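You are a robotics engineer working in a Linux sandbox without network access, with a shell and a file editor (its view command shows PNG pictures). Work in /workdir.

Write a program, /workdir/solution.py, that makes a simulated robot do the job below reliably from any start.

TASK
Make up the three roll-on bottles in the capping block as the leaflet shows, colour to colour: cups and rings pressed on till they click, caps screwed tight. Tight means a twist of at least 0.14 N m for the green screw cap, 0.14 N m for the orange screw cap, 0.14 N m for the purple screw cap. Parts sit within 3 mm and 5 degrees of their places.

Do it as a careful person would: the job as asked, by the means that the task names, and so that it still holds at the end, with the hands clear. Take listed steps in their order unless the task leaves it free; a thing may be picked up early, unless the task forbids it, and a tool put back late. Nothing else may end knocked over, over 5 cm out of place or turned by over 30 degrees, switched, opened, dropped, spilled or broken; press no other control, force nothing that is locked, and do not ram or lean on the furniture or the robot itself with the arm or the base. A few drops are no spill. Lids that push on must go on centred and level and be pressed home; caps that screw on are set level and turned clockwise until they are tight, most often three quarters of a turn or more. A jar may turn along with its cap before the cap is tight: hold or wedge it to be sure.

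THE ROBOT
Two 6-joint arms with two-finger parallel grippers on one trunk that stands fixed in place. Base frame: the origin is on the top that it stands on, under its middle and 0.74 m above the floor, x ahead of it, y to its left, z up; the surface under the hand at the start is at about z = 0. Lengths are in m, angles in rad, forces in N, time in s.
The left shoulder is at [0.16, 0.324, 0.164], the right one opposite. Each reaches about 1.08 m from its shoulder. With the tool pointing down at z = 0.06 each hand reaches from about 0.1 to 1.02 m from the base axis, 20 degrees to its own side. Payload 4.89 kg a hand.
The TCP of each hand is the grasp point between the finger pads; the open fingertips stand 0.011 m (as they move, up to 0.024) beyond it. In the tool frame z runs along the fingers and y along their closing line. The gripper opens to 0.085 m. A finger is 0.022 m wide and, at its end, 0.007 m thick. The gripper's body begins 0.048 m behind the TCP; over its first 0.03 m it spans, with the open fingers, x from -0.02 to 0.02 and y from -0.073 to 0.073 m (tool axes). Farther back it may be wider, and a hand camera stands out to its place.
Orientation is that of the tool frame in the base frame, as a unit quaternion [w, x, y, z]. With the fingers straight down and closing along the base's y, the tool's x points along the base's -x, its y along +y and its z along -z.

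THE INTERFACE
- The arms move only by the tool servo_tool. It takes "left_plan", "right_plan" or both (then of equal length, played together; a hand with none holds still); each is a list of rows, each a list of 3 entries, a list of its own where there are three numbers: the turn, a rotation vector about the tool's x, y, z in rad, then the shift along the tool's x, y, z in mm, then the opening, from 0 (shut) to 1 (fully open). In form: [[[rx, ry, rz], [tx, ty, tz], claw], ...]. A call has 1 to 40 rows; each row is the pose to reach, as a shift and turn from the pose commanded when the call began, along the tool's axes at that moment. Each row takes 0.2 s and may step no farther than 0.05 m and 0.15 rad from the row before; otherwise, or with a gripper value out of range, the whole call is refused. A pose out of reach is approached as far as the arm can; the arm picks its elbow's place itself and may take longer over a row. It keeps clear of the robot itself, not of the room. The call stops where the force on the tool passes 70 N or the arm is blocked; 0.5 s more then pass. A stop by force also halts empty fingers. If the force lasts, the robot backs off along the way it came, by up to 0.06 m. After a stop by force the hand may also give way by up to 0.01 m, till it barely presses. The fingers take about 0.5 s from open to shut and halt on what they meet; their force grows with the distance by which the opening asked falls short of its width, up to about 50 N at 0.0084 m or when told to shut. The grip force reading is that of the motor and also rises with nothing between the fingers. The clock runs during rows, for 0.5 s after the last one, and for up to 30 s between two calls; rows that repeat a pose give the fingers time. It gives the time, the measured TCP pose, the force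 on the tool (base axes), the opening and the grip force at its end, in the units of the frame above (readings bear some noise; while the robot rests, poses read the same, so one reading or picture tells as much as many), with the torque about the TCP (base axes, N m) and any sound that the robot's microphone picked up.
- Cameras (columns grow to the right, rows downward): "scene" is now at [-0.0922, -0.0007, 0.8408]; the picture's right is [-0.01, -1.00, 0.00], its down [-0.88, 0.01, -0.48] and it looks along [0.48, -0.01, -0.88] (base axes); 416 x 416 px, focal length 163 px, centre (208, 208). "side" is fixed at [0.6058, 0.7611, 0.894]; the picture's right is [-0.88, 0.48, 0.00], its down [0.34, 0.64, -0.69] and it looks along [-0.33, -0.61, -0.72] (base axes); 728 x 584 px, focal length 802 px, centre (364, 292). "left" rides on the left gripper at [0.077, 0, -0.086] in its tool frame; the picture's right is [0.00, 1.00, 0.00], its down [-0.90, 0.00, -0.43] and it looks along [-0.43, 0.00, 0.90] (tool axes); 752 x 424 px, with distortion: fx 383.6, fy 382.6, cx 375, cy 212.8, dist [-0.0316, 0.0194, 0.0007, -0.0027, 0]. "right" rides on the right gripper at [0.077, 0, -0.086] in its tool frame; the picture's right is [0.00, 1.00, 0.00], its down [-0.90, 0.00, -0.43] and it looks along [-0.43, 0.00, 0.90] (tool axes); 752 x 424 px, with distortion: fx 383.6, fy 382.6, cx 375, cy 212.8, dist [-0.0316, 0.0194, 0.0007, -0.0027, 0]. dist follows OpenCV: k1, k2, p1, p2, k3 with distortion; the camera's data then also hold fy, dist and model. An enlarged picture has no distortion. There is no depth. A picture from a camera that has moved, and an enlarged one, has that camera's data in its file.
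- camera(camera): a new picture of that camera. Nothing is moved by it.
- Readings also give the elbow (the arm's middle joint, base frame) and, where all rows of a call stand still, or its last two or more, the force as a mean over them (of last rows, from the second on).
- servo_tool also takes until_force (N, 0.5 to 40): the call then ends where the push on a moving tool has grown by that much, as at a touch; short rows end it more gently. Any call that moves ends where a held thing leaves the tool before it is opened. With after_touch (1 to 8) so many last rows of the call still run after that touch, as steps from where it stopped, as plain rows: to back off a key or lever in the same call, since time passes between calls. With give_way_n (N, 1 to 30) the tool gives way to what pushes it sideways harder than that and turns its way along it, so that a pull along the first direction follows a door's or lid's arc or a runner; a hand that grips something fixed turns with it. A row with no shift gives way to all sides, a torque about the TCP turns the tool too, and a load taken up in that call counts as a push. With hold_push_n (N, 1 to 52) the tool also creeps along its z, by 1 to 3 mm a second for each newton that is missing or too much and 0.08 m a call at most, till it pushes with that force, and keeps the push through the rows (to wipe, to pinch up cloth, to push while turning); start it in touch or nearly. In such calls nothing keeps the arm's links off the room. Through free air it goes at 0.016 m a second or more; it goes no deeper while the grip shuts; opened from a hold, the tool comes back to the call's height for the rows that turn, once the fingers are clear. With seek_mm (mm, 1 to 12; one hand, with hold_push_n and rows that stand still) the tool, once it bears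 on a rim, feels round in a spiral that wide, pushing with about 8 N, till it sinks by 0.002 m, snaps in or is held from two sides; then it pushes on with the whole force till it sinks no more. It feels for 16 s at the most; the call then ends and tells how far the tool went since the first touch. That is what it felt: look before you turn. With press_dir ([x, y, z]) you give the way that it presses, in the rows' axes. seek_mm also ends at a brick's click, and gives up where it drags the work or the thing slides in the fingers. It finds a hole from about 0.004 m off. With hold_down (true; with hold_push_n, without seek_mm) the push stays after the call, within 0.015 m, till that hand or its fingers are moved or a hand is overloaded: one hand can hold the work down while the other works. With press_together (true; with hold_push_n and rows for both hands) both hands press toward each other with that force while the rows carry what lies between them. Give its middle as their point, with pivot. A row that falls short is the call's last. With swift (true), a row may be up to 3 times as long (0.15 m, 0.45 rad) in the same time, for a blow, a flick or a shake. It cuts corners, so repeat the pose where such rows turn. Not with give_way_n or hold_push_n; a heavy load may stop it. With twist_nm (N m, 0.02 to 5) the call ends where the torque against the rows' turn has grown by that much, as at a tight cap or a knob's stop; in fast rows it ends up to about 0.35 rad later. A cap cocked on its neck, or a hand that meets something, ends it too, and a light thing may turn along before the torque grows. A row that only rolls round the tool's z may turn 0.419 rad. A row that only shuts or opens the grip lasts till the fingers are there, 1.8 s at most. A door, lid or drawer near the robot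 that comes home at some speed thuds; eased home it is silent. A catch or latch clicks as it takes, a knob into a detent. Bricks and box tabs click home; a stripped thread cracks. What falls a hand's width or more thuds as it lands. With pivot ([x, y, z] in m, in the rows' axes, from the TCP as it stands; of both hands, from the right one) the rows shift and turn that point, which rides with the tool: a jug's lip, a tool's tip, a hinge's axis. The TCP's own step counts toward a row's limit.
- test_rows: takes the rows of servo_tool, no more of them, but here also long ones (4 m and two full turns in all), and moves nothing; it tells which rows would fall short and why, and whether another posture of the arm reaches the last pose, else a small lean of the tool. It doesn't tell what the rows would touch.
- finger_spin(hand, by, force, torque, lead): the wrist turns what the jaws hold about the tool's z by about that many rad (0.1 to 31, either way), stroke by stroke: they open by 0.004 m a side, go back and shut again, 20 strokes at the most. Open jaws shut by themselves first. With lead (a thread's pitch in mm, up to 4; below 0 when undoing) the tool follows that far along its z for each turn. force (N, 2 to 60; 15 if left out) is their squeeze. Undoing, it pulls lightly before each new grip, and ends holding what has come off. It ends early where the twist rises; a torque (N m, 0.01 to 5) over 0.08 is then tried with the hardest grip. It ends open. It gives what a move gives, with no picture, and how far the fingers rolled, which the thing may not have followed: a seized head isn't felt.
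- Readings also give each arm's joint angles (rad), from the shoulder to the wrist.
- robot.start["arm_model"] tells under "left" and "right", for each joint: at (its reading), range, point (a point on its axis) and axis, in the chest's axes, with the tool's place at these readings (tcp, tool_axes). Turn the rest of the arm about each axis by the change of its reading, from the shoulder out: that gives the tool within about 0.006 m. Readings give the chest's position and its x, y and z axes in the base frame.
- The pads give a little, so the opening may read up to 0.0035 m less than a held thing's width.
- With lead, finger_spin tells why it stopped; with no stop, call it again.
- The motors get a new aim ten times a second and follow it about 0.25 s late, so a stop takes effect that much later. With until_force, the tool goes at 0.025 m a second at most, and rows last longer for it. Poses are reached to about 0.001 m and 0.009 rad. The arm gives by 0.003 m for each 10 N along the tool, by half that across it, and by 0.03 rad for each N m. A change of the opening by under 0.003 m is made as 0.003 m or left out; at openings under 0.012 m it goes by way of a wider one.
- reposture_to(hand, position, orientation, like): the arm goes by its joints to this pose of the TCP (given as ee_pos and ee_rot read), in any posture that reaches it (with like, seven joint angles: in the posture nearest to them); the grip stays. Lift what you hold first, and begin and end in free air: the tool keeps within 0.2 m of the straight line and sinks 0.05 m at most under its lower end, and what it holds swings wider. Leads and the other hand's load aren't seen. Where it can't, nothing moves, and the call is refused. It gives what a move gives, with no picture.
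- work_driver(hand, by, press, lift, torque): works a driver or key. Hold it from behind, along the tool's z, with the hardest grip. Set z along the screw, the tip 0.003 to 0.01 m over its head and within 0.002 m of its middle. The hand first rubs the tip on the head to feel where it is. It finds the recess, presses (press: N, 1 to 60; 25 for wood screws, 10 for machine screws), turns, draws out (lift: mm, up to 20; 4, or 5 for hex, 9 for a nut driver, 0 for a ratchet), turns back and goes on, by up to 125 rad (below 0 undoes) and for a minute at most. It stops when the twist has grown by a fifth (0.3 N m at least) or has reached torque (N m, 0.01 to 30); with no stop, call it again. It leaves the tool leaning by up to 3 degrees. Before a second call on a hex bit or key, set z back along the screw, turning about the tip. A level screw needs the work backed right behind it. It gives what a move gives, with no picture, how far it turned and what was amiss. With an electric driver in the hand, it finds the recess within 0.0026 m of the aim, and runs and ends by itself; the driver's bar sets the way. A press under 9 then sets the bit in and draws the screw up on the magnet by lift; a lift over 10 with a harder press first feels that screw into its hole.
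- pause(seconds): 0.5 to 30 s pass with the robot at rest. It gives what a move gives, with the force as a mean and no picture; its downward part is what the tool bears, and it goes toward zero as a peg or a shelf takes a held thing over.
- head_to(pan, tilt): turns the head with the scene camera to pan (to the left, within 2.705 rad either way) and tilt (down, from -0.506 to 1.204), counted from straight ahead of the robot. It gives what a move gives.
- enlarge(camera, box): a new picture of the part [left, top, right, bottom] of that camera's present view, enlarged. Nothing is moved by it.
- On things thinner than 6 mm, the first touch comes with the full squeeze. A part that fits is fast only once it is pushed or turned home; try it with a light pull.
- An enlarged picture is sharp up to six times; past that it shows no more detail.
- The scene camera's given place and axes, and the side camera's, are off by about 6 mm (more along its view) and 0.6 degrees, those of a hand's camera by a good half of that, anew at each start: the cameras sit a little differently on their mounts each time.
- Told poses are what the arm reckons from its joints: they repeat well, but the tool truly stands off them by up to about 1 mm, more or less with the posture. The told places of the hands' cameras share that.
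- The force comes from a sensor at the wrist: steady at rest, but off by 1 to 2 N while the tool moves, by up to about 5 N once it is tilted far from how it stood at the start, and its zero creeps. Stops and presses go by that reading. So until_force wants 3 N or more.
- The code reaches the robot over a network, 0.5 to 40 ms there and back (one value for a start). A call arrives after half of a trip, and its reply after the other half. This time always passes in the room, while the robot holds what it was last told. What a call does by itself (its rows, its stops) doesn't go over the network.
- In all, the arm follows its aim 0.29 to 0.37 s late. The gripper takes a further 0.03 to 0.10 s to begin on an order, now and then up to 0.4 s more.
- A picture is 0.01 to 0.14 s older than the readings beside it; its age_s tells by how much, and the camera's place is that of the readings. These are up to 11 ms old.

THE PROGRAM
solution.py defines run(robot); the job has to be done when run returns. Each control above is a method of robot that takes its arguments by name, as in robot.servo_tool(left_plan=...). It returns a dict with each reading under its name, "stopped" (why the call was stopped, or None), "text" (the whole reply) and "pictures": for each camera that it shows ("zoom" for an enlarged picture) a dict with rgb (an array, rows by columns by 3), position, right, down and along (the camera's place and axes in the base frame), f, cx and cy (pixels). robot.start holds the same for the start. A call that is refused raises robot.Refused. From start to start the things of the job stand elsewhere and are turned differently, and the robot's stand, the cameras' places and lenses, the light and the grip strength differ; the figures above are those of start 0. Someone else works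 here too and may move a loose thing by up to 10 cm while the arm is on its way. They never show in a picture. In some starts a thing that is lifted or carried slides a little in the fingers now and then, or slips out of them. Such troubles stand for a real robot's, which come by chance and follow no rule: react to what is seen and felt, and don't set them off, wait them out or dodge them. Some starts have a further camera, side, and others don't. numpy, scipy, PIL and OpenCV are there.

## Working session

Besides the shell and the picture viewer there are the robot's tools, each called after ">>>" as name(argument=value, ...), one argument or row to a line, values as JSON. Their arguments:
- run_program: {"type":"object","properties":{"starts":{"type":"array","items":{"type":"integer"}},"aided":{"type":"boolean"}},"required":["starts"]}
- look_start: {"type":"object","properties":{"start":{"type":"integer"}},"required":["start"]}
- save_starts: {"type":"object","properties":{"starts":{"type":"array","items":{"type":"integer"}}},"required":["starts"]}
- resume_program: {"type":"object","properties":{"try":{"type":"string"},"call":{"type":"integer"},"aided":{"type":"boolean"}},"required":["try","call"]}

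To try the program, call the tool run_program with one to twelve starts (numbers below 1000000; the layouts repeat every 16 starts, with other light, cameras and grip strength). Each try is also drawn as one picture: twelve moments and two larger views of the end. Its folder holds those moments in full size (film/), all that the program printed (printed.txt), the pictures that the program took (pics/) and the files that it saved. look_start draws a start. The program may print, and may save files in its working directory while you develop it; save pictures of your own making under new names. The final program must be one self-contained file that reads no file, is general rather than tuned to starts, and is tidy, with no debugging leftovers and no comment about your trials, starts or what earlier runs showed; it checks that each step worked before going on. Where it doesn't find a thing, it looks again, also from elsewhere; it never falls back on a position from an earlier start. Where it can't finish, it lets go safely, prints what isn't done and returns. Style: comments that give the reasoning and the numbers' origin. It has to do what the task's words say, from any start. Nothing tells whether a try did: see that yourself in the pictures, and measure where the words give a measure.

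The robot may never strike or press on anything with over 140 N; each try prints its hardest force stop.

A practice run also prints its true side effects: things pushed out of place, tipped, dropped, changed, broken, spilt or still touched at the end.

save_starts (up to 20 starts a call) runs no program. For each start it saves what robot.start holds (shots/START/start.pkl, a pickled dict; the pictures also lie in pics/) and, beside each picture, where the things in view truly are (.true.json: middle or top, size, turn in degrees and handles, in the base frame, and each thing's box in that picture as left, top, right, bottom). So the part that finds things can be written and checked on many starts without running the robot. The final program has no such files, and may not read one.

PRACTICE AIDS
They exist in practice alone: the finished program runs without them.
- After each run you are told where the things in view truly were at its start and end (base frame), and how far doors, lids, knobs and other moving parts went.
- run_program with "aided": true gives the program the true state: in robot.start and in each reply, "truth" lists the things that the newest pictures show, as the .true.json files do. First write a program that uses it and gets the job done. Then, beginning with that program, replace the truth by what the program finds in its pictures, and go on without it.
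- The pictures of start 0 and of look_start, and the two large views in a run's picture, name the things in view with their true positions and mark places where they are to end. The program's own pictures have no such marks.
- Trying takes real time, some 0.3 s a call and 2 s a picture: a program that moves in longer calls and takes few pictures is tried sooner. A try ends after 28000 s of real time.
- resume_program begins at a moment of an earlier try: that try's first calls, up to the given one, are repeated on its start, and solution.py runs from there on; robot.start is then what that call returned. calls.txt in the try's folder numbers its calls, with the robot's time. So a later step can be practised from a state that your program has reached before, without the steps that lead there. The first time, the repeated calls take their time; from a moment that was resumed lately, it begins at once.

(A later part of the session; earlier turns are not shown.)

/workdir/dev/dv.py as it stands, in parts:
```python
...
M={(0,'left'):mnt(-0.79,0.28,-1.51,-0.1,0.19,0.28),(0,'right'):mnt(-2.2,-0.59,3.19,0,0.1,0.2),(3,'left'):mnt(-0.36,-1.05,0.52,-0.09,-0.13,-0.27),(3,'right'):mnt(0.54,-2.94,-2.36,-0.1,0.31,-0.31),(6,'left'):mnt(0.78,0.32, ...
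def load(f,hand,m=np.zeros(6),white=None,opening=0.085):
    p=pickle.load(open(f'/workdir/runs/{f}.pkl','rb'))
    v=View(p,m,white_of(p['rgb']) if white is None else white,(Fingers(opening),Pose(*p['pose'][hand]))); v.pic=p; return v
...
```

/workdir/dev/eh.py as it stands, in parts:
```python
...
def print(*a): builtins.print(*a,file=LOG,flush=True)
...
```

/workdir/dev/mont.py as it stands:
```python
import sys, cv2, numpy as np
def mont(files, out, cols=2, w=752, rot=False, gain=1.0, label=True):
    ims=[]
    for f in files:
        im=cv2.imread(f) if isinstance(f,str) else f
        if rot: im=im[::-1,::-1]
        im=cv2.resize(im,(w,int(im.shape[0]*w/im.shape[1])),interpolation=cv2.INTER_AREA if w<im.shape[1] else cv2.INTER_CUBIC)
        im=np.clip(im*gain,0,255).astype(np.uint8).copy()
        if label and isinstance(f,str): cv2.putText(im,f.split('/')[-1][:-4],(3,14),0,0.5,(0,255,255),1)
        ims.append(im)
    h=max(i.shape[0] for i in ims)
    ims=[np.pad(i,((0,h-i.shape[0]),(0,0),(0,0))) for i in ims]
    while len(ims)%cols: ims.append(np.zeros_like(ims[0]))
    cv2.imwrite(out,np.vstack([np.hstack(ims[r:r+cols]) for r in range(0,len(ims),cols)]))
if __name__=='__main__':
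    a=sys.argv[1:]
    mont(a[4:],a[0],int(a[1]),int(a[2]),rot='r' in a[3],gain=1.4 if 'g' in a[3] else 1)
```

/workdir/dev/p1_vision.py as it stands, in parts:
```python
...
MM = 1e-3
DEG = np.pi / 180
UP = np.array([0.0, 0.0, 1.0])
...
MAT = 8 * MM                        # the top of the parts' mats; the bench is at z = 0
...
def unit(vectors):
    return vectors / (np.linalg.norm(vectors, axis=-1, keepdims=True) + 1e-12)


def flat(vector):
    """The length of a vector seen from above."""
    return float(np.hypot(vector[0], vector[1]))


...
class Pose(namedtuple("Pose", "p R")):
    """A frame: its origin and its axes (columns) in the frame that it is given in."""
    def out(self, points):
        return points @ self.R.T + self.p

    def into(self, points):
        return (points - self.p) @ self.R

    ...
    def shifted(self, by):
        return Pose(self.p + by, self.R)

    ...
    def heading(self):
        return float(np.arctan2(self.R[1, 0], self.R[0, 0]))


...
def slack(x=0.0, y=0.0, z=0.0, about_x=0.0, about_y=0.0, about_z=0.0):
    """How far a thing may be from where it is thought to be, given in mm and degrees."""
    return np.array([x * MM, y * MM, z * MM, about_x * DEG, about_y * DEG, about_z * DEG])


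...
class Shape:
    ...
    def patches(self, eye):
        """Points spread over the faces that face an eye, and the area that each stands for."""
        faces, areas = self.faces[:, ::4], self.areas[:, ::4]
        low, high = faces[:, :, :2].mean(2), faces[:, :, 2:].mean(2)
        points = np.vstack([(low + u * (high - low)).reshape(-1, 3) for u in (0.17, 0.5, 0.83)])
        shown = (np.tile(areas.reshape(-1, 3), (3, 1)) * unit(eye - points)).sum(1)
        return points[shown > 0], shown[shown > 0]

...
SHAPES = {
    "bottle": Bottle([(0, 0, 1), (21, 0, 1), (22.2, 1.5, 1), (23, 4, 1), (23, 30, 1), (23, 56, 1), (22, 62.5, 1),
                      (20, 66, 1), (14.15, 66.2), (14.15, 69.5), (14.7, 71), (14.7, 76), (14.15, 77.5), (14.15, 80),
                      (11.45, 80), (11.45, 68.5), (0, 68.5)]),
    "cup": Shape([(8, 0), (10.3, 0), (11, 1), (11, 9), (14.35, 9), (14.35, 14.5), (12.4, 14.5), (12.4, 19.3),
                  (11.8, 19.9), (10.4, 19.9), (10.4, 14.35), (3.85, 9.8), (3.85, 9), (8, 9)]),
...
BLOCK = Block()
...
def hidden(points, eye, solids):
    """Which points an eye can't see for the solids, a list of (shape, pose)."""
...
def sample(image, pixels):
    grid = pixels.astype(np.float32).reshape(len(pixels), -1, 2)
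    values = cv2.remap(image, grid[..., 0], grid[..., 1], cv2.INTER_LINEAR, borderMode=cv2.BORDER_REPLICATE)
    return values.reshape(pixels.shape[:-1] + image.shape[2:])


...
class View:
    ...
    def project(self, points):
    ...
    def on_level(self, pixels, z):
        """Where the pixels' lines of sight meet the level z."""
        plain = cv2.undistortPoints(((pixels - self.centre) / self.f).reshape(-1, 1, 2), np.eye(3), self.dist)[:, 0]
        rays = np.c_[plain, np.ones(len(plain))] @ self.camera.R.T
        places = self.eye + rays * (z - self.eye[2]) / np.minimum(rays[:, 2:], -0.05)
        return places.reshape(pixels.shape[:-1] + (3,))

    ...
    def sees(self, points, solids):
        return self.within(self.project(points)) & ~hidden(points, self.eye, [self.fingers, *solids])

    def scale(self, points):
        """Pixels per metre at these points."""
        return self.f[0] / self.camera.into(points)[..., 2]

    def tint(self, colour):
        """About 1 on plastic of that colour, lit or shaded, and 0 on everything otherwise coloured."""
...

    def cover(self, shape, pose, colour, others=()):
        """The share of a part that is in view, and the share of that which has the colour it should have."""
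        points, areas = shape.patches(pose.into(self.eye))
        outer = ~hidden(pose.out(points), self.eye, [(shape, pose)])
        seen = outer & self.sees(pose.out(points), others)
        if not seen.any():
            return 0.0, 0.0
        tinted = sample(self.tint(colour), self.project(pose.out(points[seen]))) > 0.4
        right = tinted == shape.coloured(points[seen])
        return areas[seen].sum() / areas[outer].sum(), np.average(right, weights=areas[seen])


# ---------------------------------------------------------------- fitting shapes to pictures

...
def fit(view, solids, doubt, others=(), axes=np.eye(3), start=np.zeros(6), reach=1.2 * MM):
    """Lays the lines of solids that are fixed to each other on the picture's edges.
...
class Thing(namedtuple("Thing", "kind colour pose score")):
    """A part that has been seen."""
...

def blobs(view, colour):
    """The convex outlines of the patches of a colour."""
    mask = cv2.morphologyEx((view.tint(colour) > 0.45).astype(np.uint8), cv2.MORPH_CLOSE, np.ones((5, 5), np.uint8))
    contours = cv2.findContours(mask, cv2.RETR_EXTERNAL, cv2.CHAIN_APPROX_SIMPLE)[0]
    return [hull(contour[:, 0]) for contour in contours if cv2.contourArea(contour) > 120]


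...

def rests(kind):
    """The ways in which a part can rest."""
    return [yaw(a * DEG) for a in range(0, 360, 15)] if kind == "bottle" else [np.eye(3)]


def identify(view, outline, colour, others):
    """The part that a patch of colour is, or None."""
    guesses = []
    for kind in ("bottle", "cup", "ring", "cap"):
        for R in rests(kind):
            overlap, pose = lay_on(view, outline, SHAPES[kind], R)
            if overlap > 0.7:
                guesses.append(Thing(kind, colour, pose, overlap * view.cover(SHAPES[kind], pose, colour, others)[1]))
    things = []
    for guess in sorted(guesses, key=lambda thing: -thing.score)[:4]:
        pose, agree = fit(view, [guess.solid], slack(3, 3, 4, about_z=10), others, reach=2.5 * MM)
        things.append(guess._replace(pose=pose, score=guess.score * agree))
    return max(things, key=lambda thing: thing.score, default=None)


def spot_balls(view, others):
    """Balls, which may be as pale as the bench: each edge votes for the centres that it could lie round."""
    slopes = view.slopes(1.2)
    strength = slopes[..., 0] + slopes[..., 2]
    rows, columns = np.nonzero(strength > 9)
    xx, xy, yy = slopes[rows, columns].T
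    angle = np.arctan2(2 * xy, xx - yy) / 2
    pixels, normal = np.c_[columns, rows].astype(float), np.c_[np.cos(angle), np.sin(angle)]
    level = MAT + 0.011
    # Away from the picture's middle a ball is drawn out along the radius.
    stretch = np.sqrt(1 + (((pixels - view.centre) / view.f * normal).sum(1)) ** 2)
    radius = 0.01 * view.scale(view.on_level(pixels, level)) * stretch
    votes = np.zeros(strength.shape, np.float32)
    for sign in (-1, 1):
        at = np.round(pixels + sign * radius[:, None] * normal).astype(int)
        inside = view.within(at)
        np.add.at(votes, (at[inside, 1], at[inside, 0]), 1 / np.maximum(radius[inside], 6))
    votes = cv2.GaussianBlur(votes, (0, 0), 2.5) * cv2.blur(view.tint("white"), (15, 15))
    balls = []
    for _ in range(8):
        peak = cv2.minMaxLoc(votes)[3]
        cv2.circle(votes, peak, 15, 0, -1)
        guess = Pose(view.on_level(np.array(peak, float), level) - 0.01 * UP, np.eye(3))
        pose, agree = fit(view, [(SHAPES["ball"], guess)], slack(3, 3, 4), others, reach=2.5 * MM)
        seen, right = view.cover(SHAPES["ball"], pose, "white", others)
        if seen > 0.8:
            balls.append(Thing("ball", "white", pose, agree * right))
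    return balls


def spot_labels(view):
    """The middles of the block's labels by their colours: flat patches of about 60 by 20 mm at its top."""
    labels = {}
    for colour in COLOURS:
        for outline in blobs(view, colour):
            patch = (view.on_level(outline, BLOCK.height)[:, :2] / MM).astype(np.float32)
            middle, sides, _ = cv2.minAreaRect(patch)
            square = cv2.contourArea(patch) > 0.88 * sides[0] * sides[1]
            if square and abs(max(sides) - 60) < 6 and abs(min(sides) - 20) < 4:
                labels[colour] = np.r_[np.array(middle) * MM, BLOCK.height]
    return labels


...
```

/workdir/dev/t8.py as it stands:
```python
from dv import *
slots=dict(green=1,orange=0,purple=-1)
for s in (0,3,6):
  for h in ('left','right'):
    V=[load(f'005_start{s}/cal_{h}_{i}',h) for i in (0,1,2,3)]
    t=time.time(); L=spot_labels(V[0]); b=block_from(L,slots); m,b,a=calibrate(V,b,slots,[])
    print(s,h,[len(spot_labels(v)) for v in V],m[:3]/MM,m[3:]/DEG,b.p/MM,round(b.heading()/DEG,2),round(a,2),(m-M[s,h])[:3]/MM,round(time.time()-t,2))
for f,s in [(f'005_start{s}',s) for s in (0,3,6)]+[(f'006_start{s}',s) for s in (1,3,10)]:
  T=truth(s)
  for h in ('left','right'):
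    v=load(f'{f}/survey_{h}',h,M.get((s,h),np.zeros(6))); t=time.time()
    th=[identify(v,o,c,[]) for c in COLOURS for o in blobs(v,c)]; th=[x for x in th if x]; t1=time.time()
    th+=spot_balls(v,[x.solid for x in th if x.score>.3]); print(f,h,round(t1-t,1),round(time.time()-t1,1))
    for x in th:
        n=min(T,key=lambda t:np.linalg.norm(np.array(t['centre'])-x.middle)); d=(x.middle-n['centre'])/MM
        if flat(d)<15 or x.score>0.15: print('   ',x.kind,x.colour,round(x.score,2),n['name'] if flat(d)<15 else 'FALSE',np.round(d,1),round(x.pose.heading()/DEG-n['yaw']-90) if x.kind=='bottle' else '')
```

View /workdir/view/a.png

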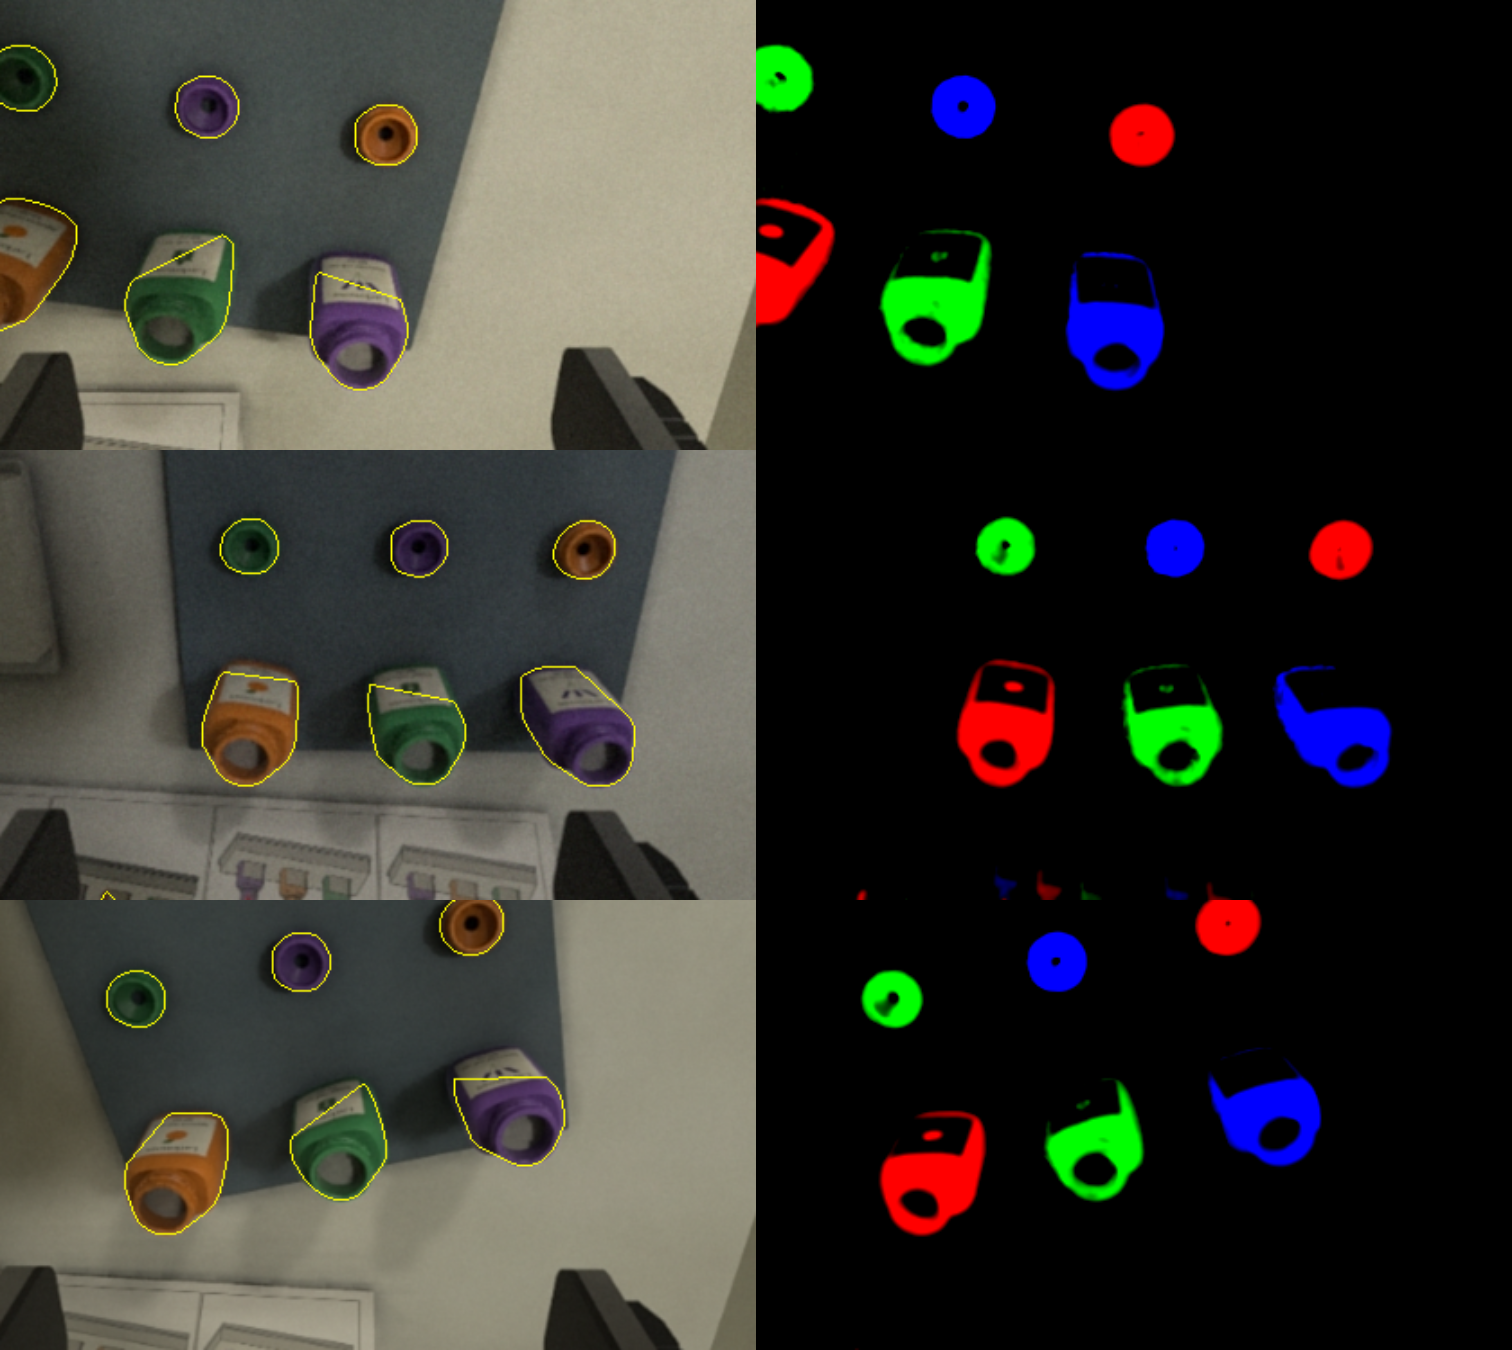

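```bash
cd /workdir/dev; python3 - <<'E'
s=open('p1_vision.py').read()
a=s.index("    def cover(self, shape"); b=s.index("# ---------------------------------------------------------------- fitting")
s=s[:a]+'''    def patches(self, shape, pose, others):
        """Of a part's patches in view: pixels, areas in pixels, which are coloured, and their share of its face."""
        points, areas = shape.patches(pose.into(self.eye))
        placed = pose.out(points)
        outer = ~hidden(placed, self.eye, [(shape, pose)])
        seen = outer & self.sees(placed, others)
        slant = unit(placed[seen] - self.eye) @ self.camera.R[:, 2]
        return (self.project(placed[seen]), areas[seen] * self.scale(placed[seen]) ** 2 / slant,
                shape.coloured(points[seen]), areas[seen].sum() / areas[outer].sum())

    def cover(self, shape, pose, colour, others=()):
        """The share of a part that is in view, and the share of that which has the colour it should have."""
        pixels, areas, coloured, share = self.patches(shape, pose, others)
        if not len(pixels):
            return 0.0, 0.0
        return share, np.average((sample(self.tint(colour), pixels) > 0.4) == coloured, weights=areas)


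'''+s[b:]
a=s.index("def blobs(view"); b=s.index("def rests(kind)")
s=s[:a]+'''Blob = namedtuple("Blob", "colour centre area pixels")


def blobs(view, colour):
    _, numbers, stats, centres = cv2.connectedComponentsWithStats((view.tint(colour) > 0.5).astype(np.uint8))
    return [Blob(colour, centres[k], stats[k, cv2.CC_STAT_AREA], np.argwhere(numbers == k)[:, ::-1].astype(float))
            for k in range(1, len(stats)) if stats[k, cv2.CC_STAT_AREA] > 120]


def lay_on(view, blob, kind, R, others):
    """A guess that a blob is such a part, turned by R and resting at about the mats' height."""
    shape = SHAPES[kind]
    middle = R @ UP * shape.height / 2
    level = MAT / 2 + middle[2] - (shape.corners @ R[2]).min()
    goal = view.on_level(blob.centre, level)
    pose = Pose(goal - middle, R)
    pixels, areas, coloured, share = view.patches(shape, pose, others)
    area = areas @ coloured
    if share < 0.6 or not 0.6 < area / blob.area < 1.6:
        return Thing(kind, blob.colour, pose, 0.0)
    pose = pose.shifted(goal - view.on_level(np.average(pixels, 0, areas * coloured), level))
    alike = min(area, blob.area) / max(area, blob.area)
    return Thing(kind, blob.colour, pose, np.sqrt(alike) * view.cover(shape, pose, blob.colour, others)[1])


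'''+s[b:]
a=s.index("def identify("); b=s.index("def spot_balls")
s=s[:a]+'''def identify(view, blob, others):
    """The part that a blob most likely is."""
    guesses = [lay_on(view, blob, kind, R, others) for kind in ("bottle", "cup", "ring", "cap") for R in rests(kind)]
    things = [guesses[0]._replace(score=0.0)]
    for guess in sorted(guesses, key=lambda thing: -thing.score)[:4]:
        if guess.score > 0.6:
            pose, agree = fit(view, [guess.solid], slack(3, 3, 4, about_z=10), others, reach=2.5 * MM)
            things.append(guess._replace(pose=pose, score=guess.score * agree))
    return max(things, key=lambda thing: thing.score)


'''+s[b:]
s=s.replace('''        for outline in blobs(view, colour):
            patch = (view.on_level(outline, BLOCK.height)[:, :2] / MM).astype(np.float32)
''','''        for blob in blobs(view, colour):
            patch = cv2.convexHull((view.on_level(blob.pixels, BLOCK.height)[:, :2] / MM).astype(np.float32))
''')
s=s.replace("range(0, 360, 15)","range(0, 360, 20)")
open('p1_vision.py','w').write(s)
s=open('t8.py').read()
s=s.replace("identify(v,o,c,[])","identify(v,o,[])").replace("if x]","if x.score>0]").replace("for i in (0,1,2,3)","for i in (0,2,3,4,5)").replace("flat(d)<15 or x.score>0.15","(flat(d)<15 and x.kind in ('bottle',) or x.score<.55) and x.kind!='ball' or (flat(d)>15 and x.score>.6)")
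open('t8.py','w').write(s)
E
python3 t8.py
```

```text
0 left [3, 2, 2, 2, 2] [-0.91  0.16 -1.63] [-0.14  0.21  0.29] [344.92 -50.68   0.  ] 0.1 0.99 [-0.12 -0.12 -0.12] 1.02
0 right [3, 2, 2, 2, 2] [-2.28 -0.68  3.48] [-0.01  0.12  0.21] [345.14 -49.44   0.  ] 0.18 1.0 [-0.08 -0.09  0.29] 0.95
3 left [3, 3, 2, 3, 2] [-0.38 -1.23  0.06] [-0.14 -0.12 -0.29] [345.45  -0.46   0.  ] 0.09 0.92 [-0.02 -0.18 -0.46] 1.02
3 right [3, 3, 2, 3, 2] [ 0.56 -2.85 -2.57] [-0.09  0.3  -0.29] [344.73   0.28   0.  ] 0.0 1.0 [ 0.02  0.09 -0.21] 1.14
6 left [3, 2, 2, 2, 2] [0.89 0.2  1.75] [ 0.14 -0.42 -0.29] [345.7  -50.07   0.  ] 0.0 0.99 [ 0.11 -0.12 -0.03] 0.95
6 right [3, 2, 2, 2, 2] [-1.51 -0.42  7.21] [-0.21  0.35  0.54] [344.75 -50.08   0.  ] -0.03 1.0 [ 0.07 -0.08 -0.16] 0.89
005_start0 left 2.9 0.4
    bottle green 0.5 green roll-on bottle [ 2.6 -0.2 -3.5] 0
    bottle orange 0.52 orange roll-on bottle [ 0.5 -0.6 -0.9] 0
    bottle purple 0.32 purple roll-on bottle [ 5.   0.1 -3.5] 1
    ball white 0.63 FALSE [158.6 -24.4 -26.6] 
005_start0 right 3.0 0.2
    cup orange 0.28 orange snap ring [-0.3 -0.2  1.2] 
    cup orange 0.29 FALSE [  9.2 204.1  -1.1] 
    cup purple 0.26 purple snap ring [ 0.1  0.4 -1.9] 
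005_start3 left 3.3 0.3
    bottle green 0.54 green roll-on bottle [ 0.8  0.7 -1.3] -1
    ring orange 0.17 FALSE [-50.  204.2 -18.9] 
    cup orange 0.54 orange ball cup [ 0.7  1.  -3.3] 
    bottle orange 0.6 orange roll-on bottle [ 0.4  0.7 -1.3] -1
    bottle purple 0.25 purple roll-on bottle [ 4.4  4.4 -2.6] -5
    ball white 0.63 FALSE [149.9 -12.  -30.3] 
    ball white 0.65 FALSE [134.8  15.8 -28.6] 
005_start3 right 2.0 0.3
    cup orange 0.26 orange snap ring [-0.3  0.3  1.4] 
    cup purple 0.23 purple snap ring [-0.9  1.  -1. ] 
005_start6 left 2.5 0.3
    bottle green 0.55 green roll-on bottle [ 1.2  0.4 -1.2] 0
    bottle orange 0.26 orange roll-on bottle [12.4 -7.3 -2.9] -164
    bottle purple 0.31 purple roll-on bottle [ 4.7  0.5 -1.6] 0
    ball white 0.67 FALSE [168.3 -51.7 -30.3] 
005_start6 right 2.6 0.3
    cup orange 0.34 orange snap ring [ 0.4  0.7 -1.1] 
    cup orange 0.28 FALSE [-30.8   9.8  -5.7] 
    cup purple 0.31 purple snap ring [0.3 0.2 2.9] 
006_start1 left 4.6 0.4
    bottle green 0.6 green roll-on bottle [ 3.5 -2.1 -1.1] 0
    ring green 0.36 FALSE [ 135.1   82.7 -125.2] 
    cup orange 0.27 FALSE [ 13.4 202.2   1.3] 
    bottle orange 0.59 orange roll-on bottle [ 3.5 -2.9 -1.4] 0
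    bottle purple 0.37 purple roll-on bottle [ 5.9  0.5 -1.7] 3
    ball white 0.7 FALSE [ 101.6  198.7 -112.6] 
    ball white 0.64 FALSE [  94.8   62.7 -114.5] 
    ball white 0.72 FALSE [174.4  72.2 -29.3] 
006_start1 right 3.7 0.3
    cup orange 0.28 orange snap ring [2.2 4.5 3.9] 
006_start3 left 5.3 0.4
    bottle green 0.47 green roll-on bottle [ 1.4  0.5 -2.8] -8
    cup orange 0.49 orange ball cup [ 0.7  0.6 -4.4] 
    bottle orange 0.51 orange roll-on bottle [ 1.1 -0.1 -2.5] -11
    cup purple 0.53 purple ball cup [ 1.6 -0.2 -4.6] 
    bottle purple 0.48 purple roll-on bottle [ 1.   1.  -3.1] 0
    ball white 0.74 FALSE [260.5  36.5 -26.6] 
006_start3 right 3.6 0.4
    cup orange 0.3 orange snap ring [-0.4  0.4  3.9] 
    cup orange 0.22 FALSE [ -16.1 -224.9   -4.2] 
006_start10 left 4.1 0.4
    cup green 0.52 green ball cup [ 0.8 -5.7 -3.3] 
    bottle green 0.62 green roll-on bottle [ 2.9 -4.4 -1.6] -1
    bottle orange 0.28 FALSE [ 15.1 -12.7  -5.2] -149
    bottle purple 0.64 purple roll-on bottle [ 0.1 -3.1  2.4] -1
    ball white 0.7 FALSE [129.1  -8.1 -31.1] 
006_start10 right 4.3 0.4
    cup orange 0.28 orange snap ring [-1.9 -1.5 -2.7] 
    ring orange 0.34 orange roll-on bottle [  1.7   1.6 -37.7] 
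    cap purple 0.22 FALSE [ 38.4 126.3   2.7] 
```

```bash
cd /workdir/dev; cat > t9.py <<'E'
from dv import *
for f,s,h,c in (('005_start0',0,'right','orange'),('005_start6',6,'left','orange'),('005_start0',0,'left','purple')):
  v=load(f'{f}/survey_{h}',h,M[s,h])
  for b in blobs(v,c):
    print(b.centre,b.area)
    for k in ('bottle','cup','ring','cap'):
        G=[lay_on(v,b,k,R,[]) for R in rests(k)]; g=max(G,key=lambda g:g.score)
        px,ar,col,sh=v.patches(*g.solid,[]); print('   ',k,round(g.score,2),round(ar@col),round(sh,2),g.pose.p/MM,round(g.pose.heading()/DEG), np.array([x.score for x in G]) if k=='bottle' and g.score else '')
E
python3 t9.py
```

```text
[480.26  98.1 ] 1033
    bottle 0.0 2168 1.0 [ 297.84 -253.26    4.  ] 0 
    cup 0.77 812 1.0 [ 302.41 -245.81    4.  ] 0 
    ring 0.0 576 1.0 [ 303.18 -243.95    4.  ] 0 
    cap 0.0 1821 1.0 [ 300.63 -248.39    4.  ] 0 
[724.82 109.84] 1162
    bottle 0.0 2732 0.7 [306.37 -66.83   4.  ] 0 
    cup 0.74 1065 0.97 [311.91 -40.02   4.  ] 0 
    ring 0.64 846 0.99 [313.42 -33.98   4.  ] 0 
    cap 0.0 2242 0.82 [309.69 -50.34   4.  ] 0 
[285.97 233.9 ] 1991
    bottle 0.57 2019 1.0 [ 412.64 -408.11    4.  ] -120 [0.49 0.47 0.55 0.56 0.54 0.48 0.43 0.41 0.41 0.45 0.46 0.52 0.57 0.55 0.48 0.48 0.5  0.5 ]
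    cup 0.0 575 1.0 [ 427.   -415.39    4.  ] 0 
    ring 0.0 448 1.0 [ 429.4  -416.55    4.  ] 0 
    cap 0.85 1445 1.0 [ 421.26 -412.32    4.  ] 0 
[715.54 375.28] 317
    bottle 0.0 0 0.0 [585.99  33.2    4.  ] 0 
    cup 0.0 0 0.0 [620.62  71.13   4.  ] 0 
    ring 0.0 0 0.0 [625.7   76.69   4.  ] 0 
    cap 0.0 0 0.0 [606.74  55.92   4.  ] 0 
[428.28 140.88] 1030
    bottle 0.0 1753 1.0 [330.83 339.8    4.  ] 0 
    cup 0.82 697 1.0 [338.43 343.54   4.  ] 0 
    ring 0.0 492 1.0 [339.89 344.39   4.  ] 0 
    cap 0.44 1544 1.0 [335.74 342.05   4.  ] 0 
[216.83 237.23] 3008
    bottle 0.66 2680 0.93 [419.52 160.68   4.  ] 160 [0.58 0.52 0.54 0.5  0.55 0.62 0.64 0.61 0.66 0.65 0.63 0.54 0.43 0.43 0.48 0.   0.   0.6 ]
    cup 0.0 592 1.0 [434.03 146.43   4.  ] 0 
    ring 0.0 469 1.0 [436.49 144.31   4.  ] 0 
    cap 0.0 1530 1.0 [427.28 152.24   4.  ] 0 
[ 45.74 379.45] 337
    bottle 0.0 0 0.0 [594.7  -55.94   4.  ] 0 
    cup 0.0 0 0.0 [629.86 -92.82   4.  ] 0 
    ring 0.0 0 0.0 [635.01 -98.22   4.  ] 0 
    cap 0.0 0 0.0 [615.76 -78.03   4.  ] 0 
[314.74 138.95] 948
    bottle 0.0 1760 1.0 [329.65 253.31   4.  ] 0 
    cup 0.85 685 1.0 [337.16 249.04   4.  ] 0 
    ring 0.0 487 1.0 [338.67 247.98   4.  ] 0 
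    cap 0.0 1528 1.0 [334.36 250.53   4.  ] 0 
[398.15 266.41] 1841
    bottle 0.7 1589 1.0 [440.03 319.52   4.  ] 0 [0.7  0.66 0.54 0.42 0.43 0.42 0.44 0.45 0.45 0.45 0.44 0.44 0.44 0.42 0.42 0.49 0.55 0.68]
    cup 0.0 502 1.0 [468.48 322.73   4.  ] 0 
    ring 0.0 397 1.0 [471.42 323.05   4.  ] 0 
    cap 0.61 1286 1.0 [461.5  321.85   4.  ] 0 
[ 28.94 375.24] 233
    bottle 0.0 0 0.0 [583.24 -69.75   4.  ] 0 
    cup 0.0 0 0.0 [ 617.08 -107.49    4.  ] 0 
    ring 0.0 0 0.0 [ 622.04 -113.01    4.  ] 0 
    cap 0.0 0 0.0 [603.51 -92.36   4.  ] 0 
```

```bash
cd /workdir && ls -la . dev && wc -l dev/*.py
```

```text
.:
total 44
drwxr-xr-x  8 agent agent 4096 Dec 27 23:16 .
drwxr-xr-x 22 root  root  4096 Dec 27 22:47 ..
drwxr-xr-x  2 agent agent 4096 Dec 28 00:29 dev
drwxr-xr-x  2 agent agent 4096 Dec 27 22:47 pics
drwxr-xr-x 20 agent agent 4096 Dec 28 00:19 runs
drwxr-xr-x 18 agent agent 4096 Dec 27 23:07 shots
-rw-r--r--  1 agent agent 5649 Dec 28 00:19 solution.py
drwxr-xr-x  3 agent agent 4096 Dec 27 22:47 start0
drwxr-xr-x  2 agent agent 4096 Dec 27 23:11 view

dev:
total 156
drwxr-xr-x 2 agent agent  4096 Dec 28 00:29 .
drwxr-xr-x 8 agent agent  4096 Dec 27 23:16 ..
-rw-r--r-- 1 agent agent  3633 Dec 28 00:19 base.py
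-rw-r--r-- 1 agent agent  1674 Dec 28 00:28 dv.py
-rw-r--r-- 1 agent agent  1766 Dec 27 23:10 e1.py
-rw-r--r-- 1 agent agent  2200 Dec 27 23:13 e2.py
-rw-r--r-- 1 agent agent  2109 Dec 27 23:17 e3.py
-rw-r--r-- 1 agent agent  3057 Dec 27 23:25 e4.py
-rw-r--r-- 1 agent agent  2262 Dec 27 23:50 e5.py
-rw-r--r-- 1 agent agent  1942 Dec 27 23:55 e6.py
-rw-r--r-- 1 agent agent  2686 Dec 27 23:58 e7.py
-rw-r--r-- 1 agent agent  1339 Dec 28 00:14 e8.py
-rw-r--r-- 1 agent agent  3694 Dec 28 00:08 e9.py
-rw-r--r-- 1 agent agent   677 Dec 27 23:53 eh.py
-rw-r--r-- 1 agent agent   911 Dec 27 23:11 mont.py
-rw-r--r-- 1 agent agent 16637 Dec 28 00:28 p1_old.py
-rw-r--r-- 1 agent agent 29405 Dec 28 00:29 p1_vision.py
-rw-r--r-- 1 agent agent  2362 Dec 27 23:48 shapefit.py
-rw-r--r-- 1 agent agent  1272 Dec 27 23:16 t1.py
-rw-r--r-- 1 agent agent   670 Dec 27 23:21 t2.py
-rw-r--r-- 1 agent agent  3128 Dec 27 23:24 t3.py
-rw-r--r-- 1 agent agent   553 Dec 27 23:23 t4.py
-rw-r--r-- 1 agent agent  1214 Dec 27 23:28 t5.py
-rw-r--r-- 1 agent agent  1051 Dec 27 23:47 t6.py
-rw-r--r-- 1 agent agent  1370 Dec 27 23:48 t7.py
-rw-r--r-- 1 agent agent  1241 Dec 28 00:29 t8.py
-rw-r--r-- 1 agent agent   556 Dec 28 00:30 t9.py
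-rw-r--r-- 1 agent agent  3342 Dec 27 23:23 vis0.py
   68 dev/base.py
   24 dev/dv.py
   35 dev/e1.py
   38 dev/e2.py
   31 dev/e3.py
   51 dev/e4.py
   38 dev/e5.py
   29 dev/e6.py
   37 dev/e7.py
   23 dev/e8.py
   53 dev/e9.py
   13 dev/eh.py
   17 dev/mont.py
  359 dev/p1_old.py
  626 dev/p1_vision.py
   33 dev/shapefit.py
   20 dev/t1.py
   11 dev/t2.py
   55 dev/t3.py
    8 dev/t4.py
   17 dev/t5.py
   11 dev/t6.py
   13 dev/t7.py
   16 dev/t8.py
    8 dev/t9.py
   61 dev/vis0.py
 1695 total
```

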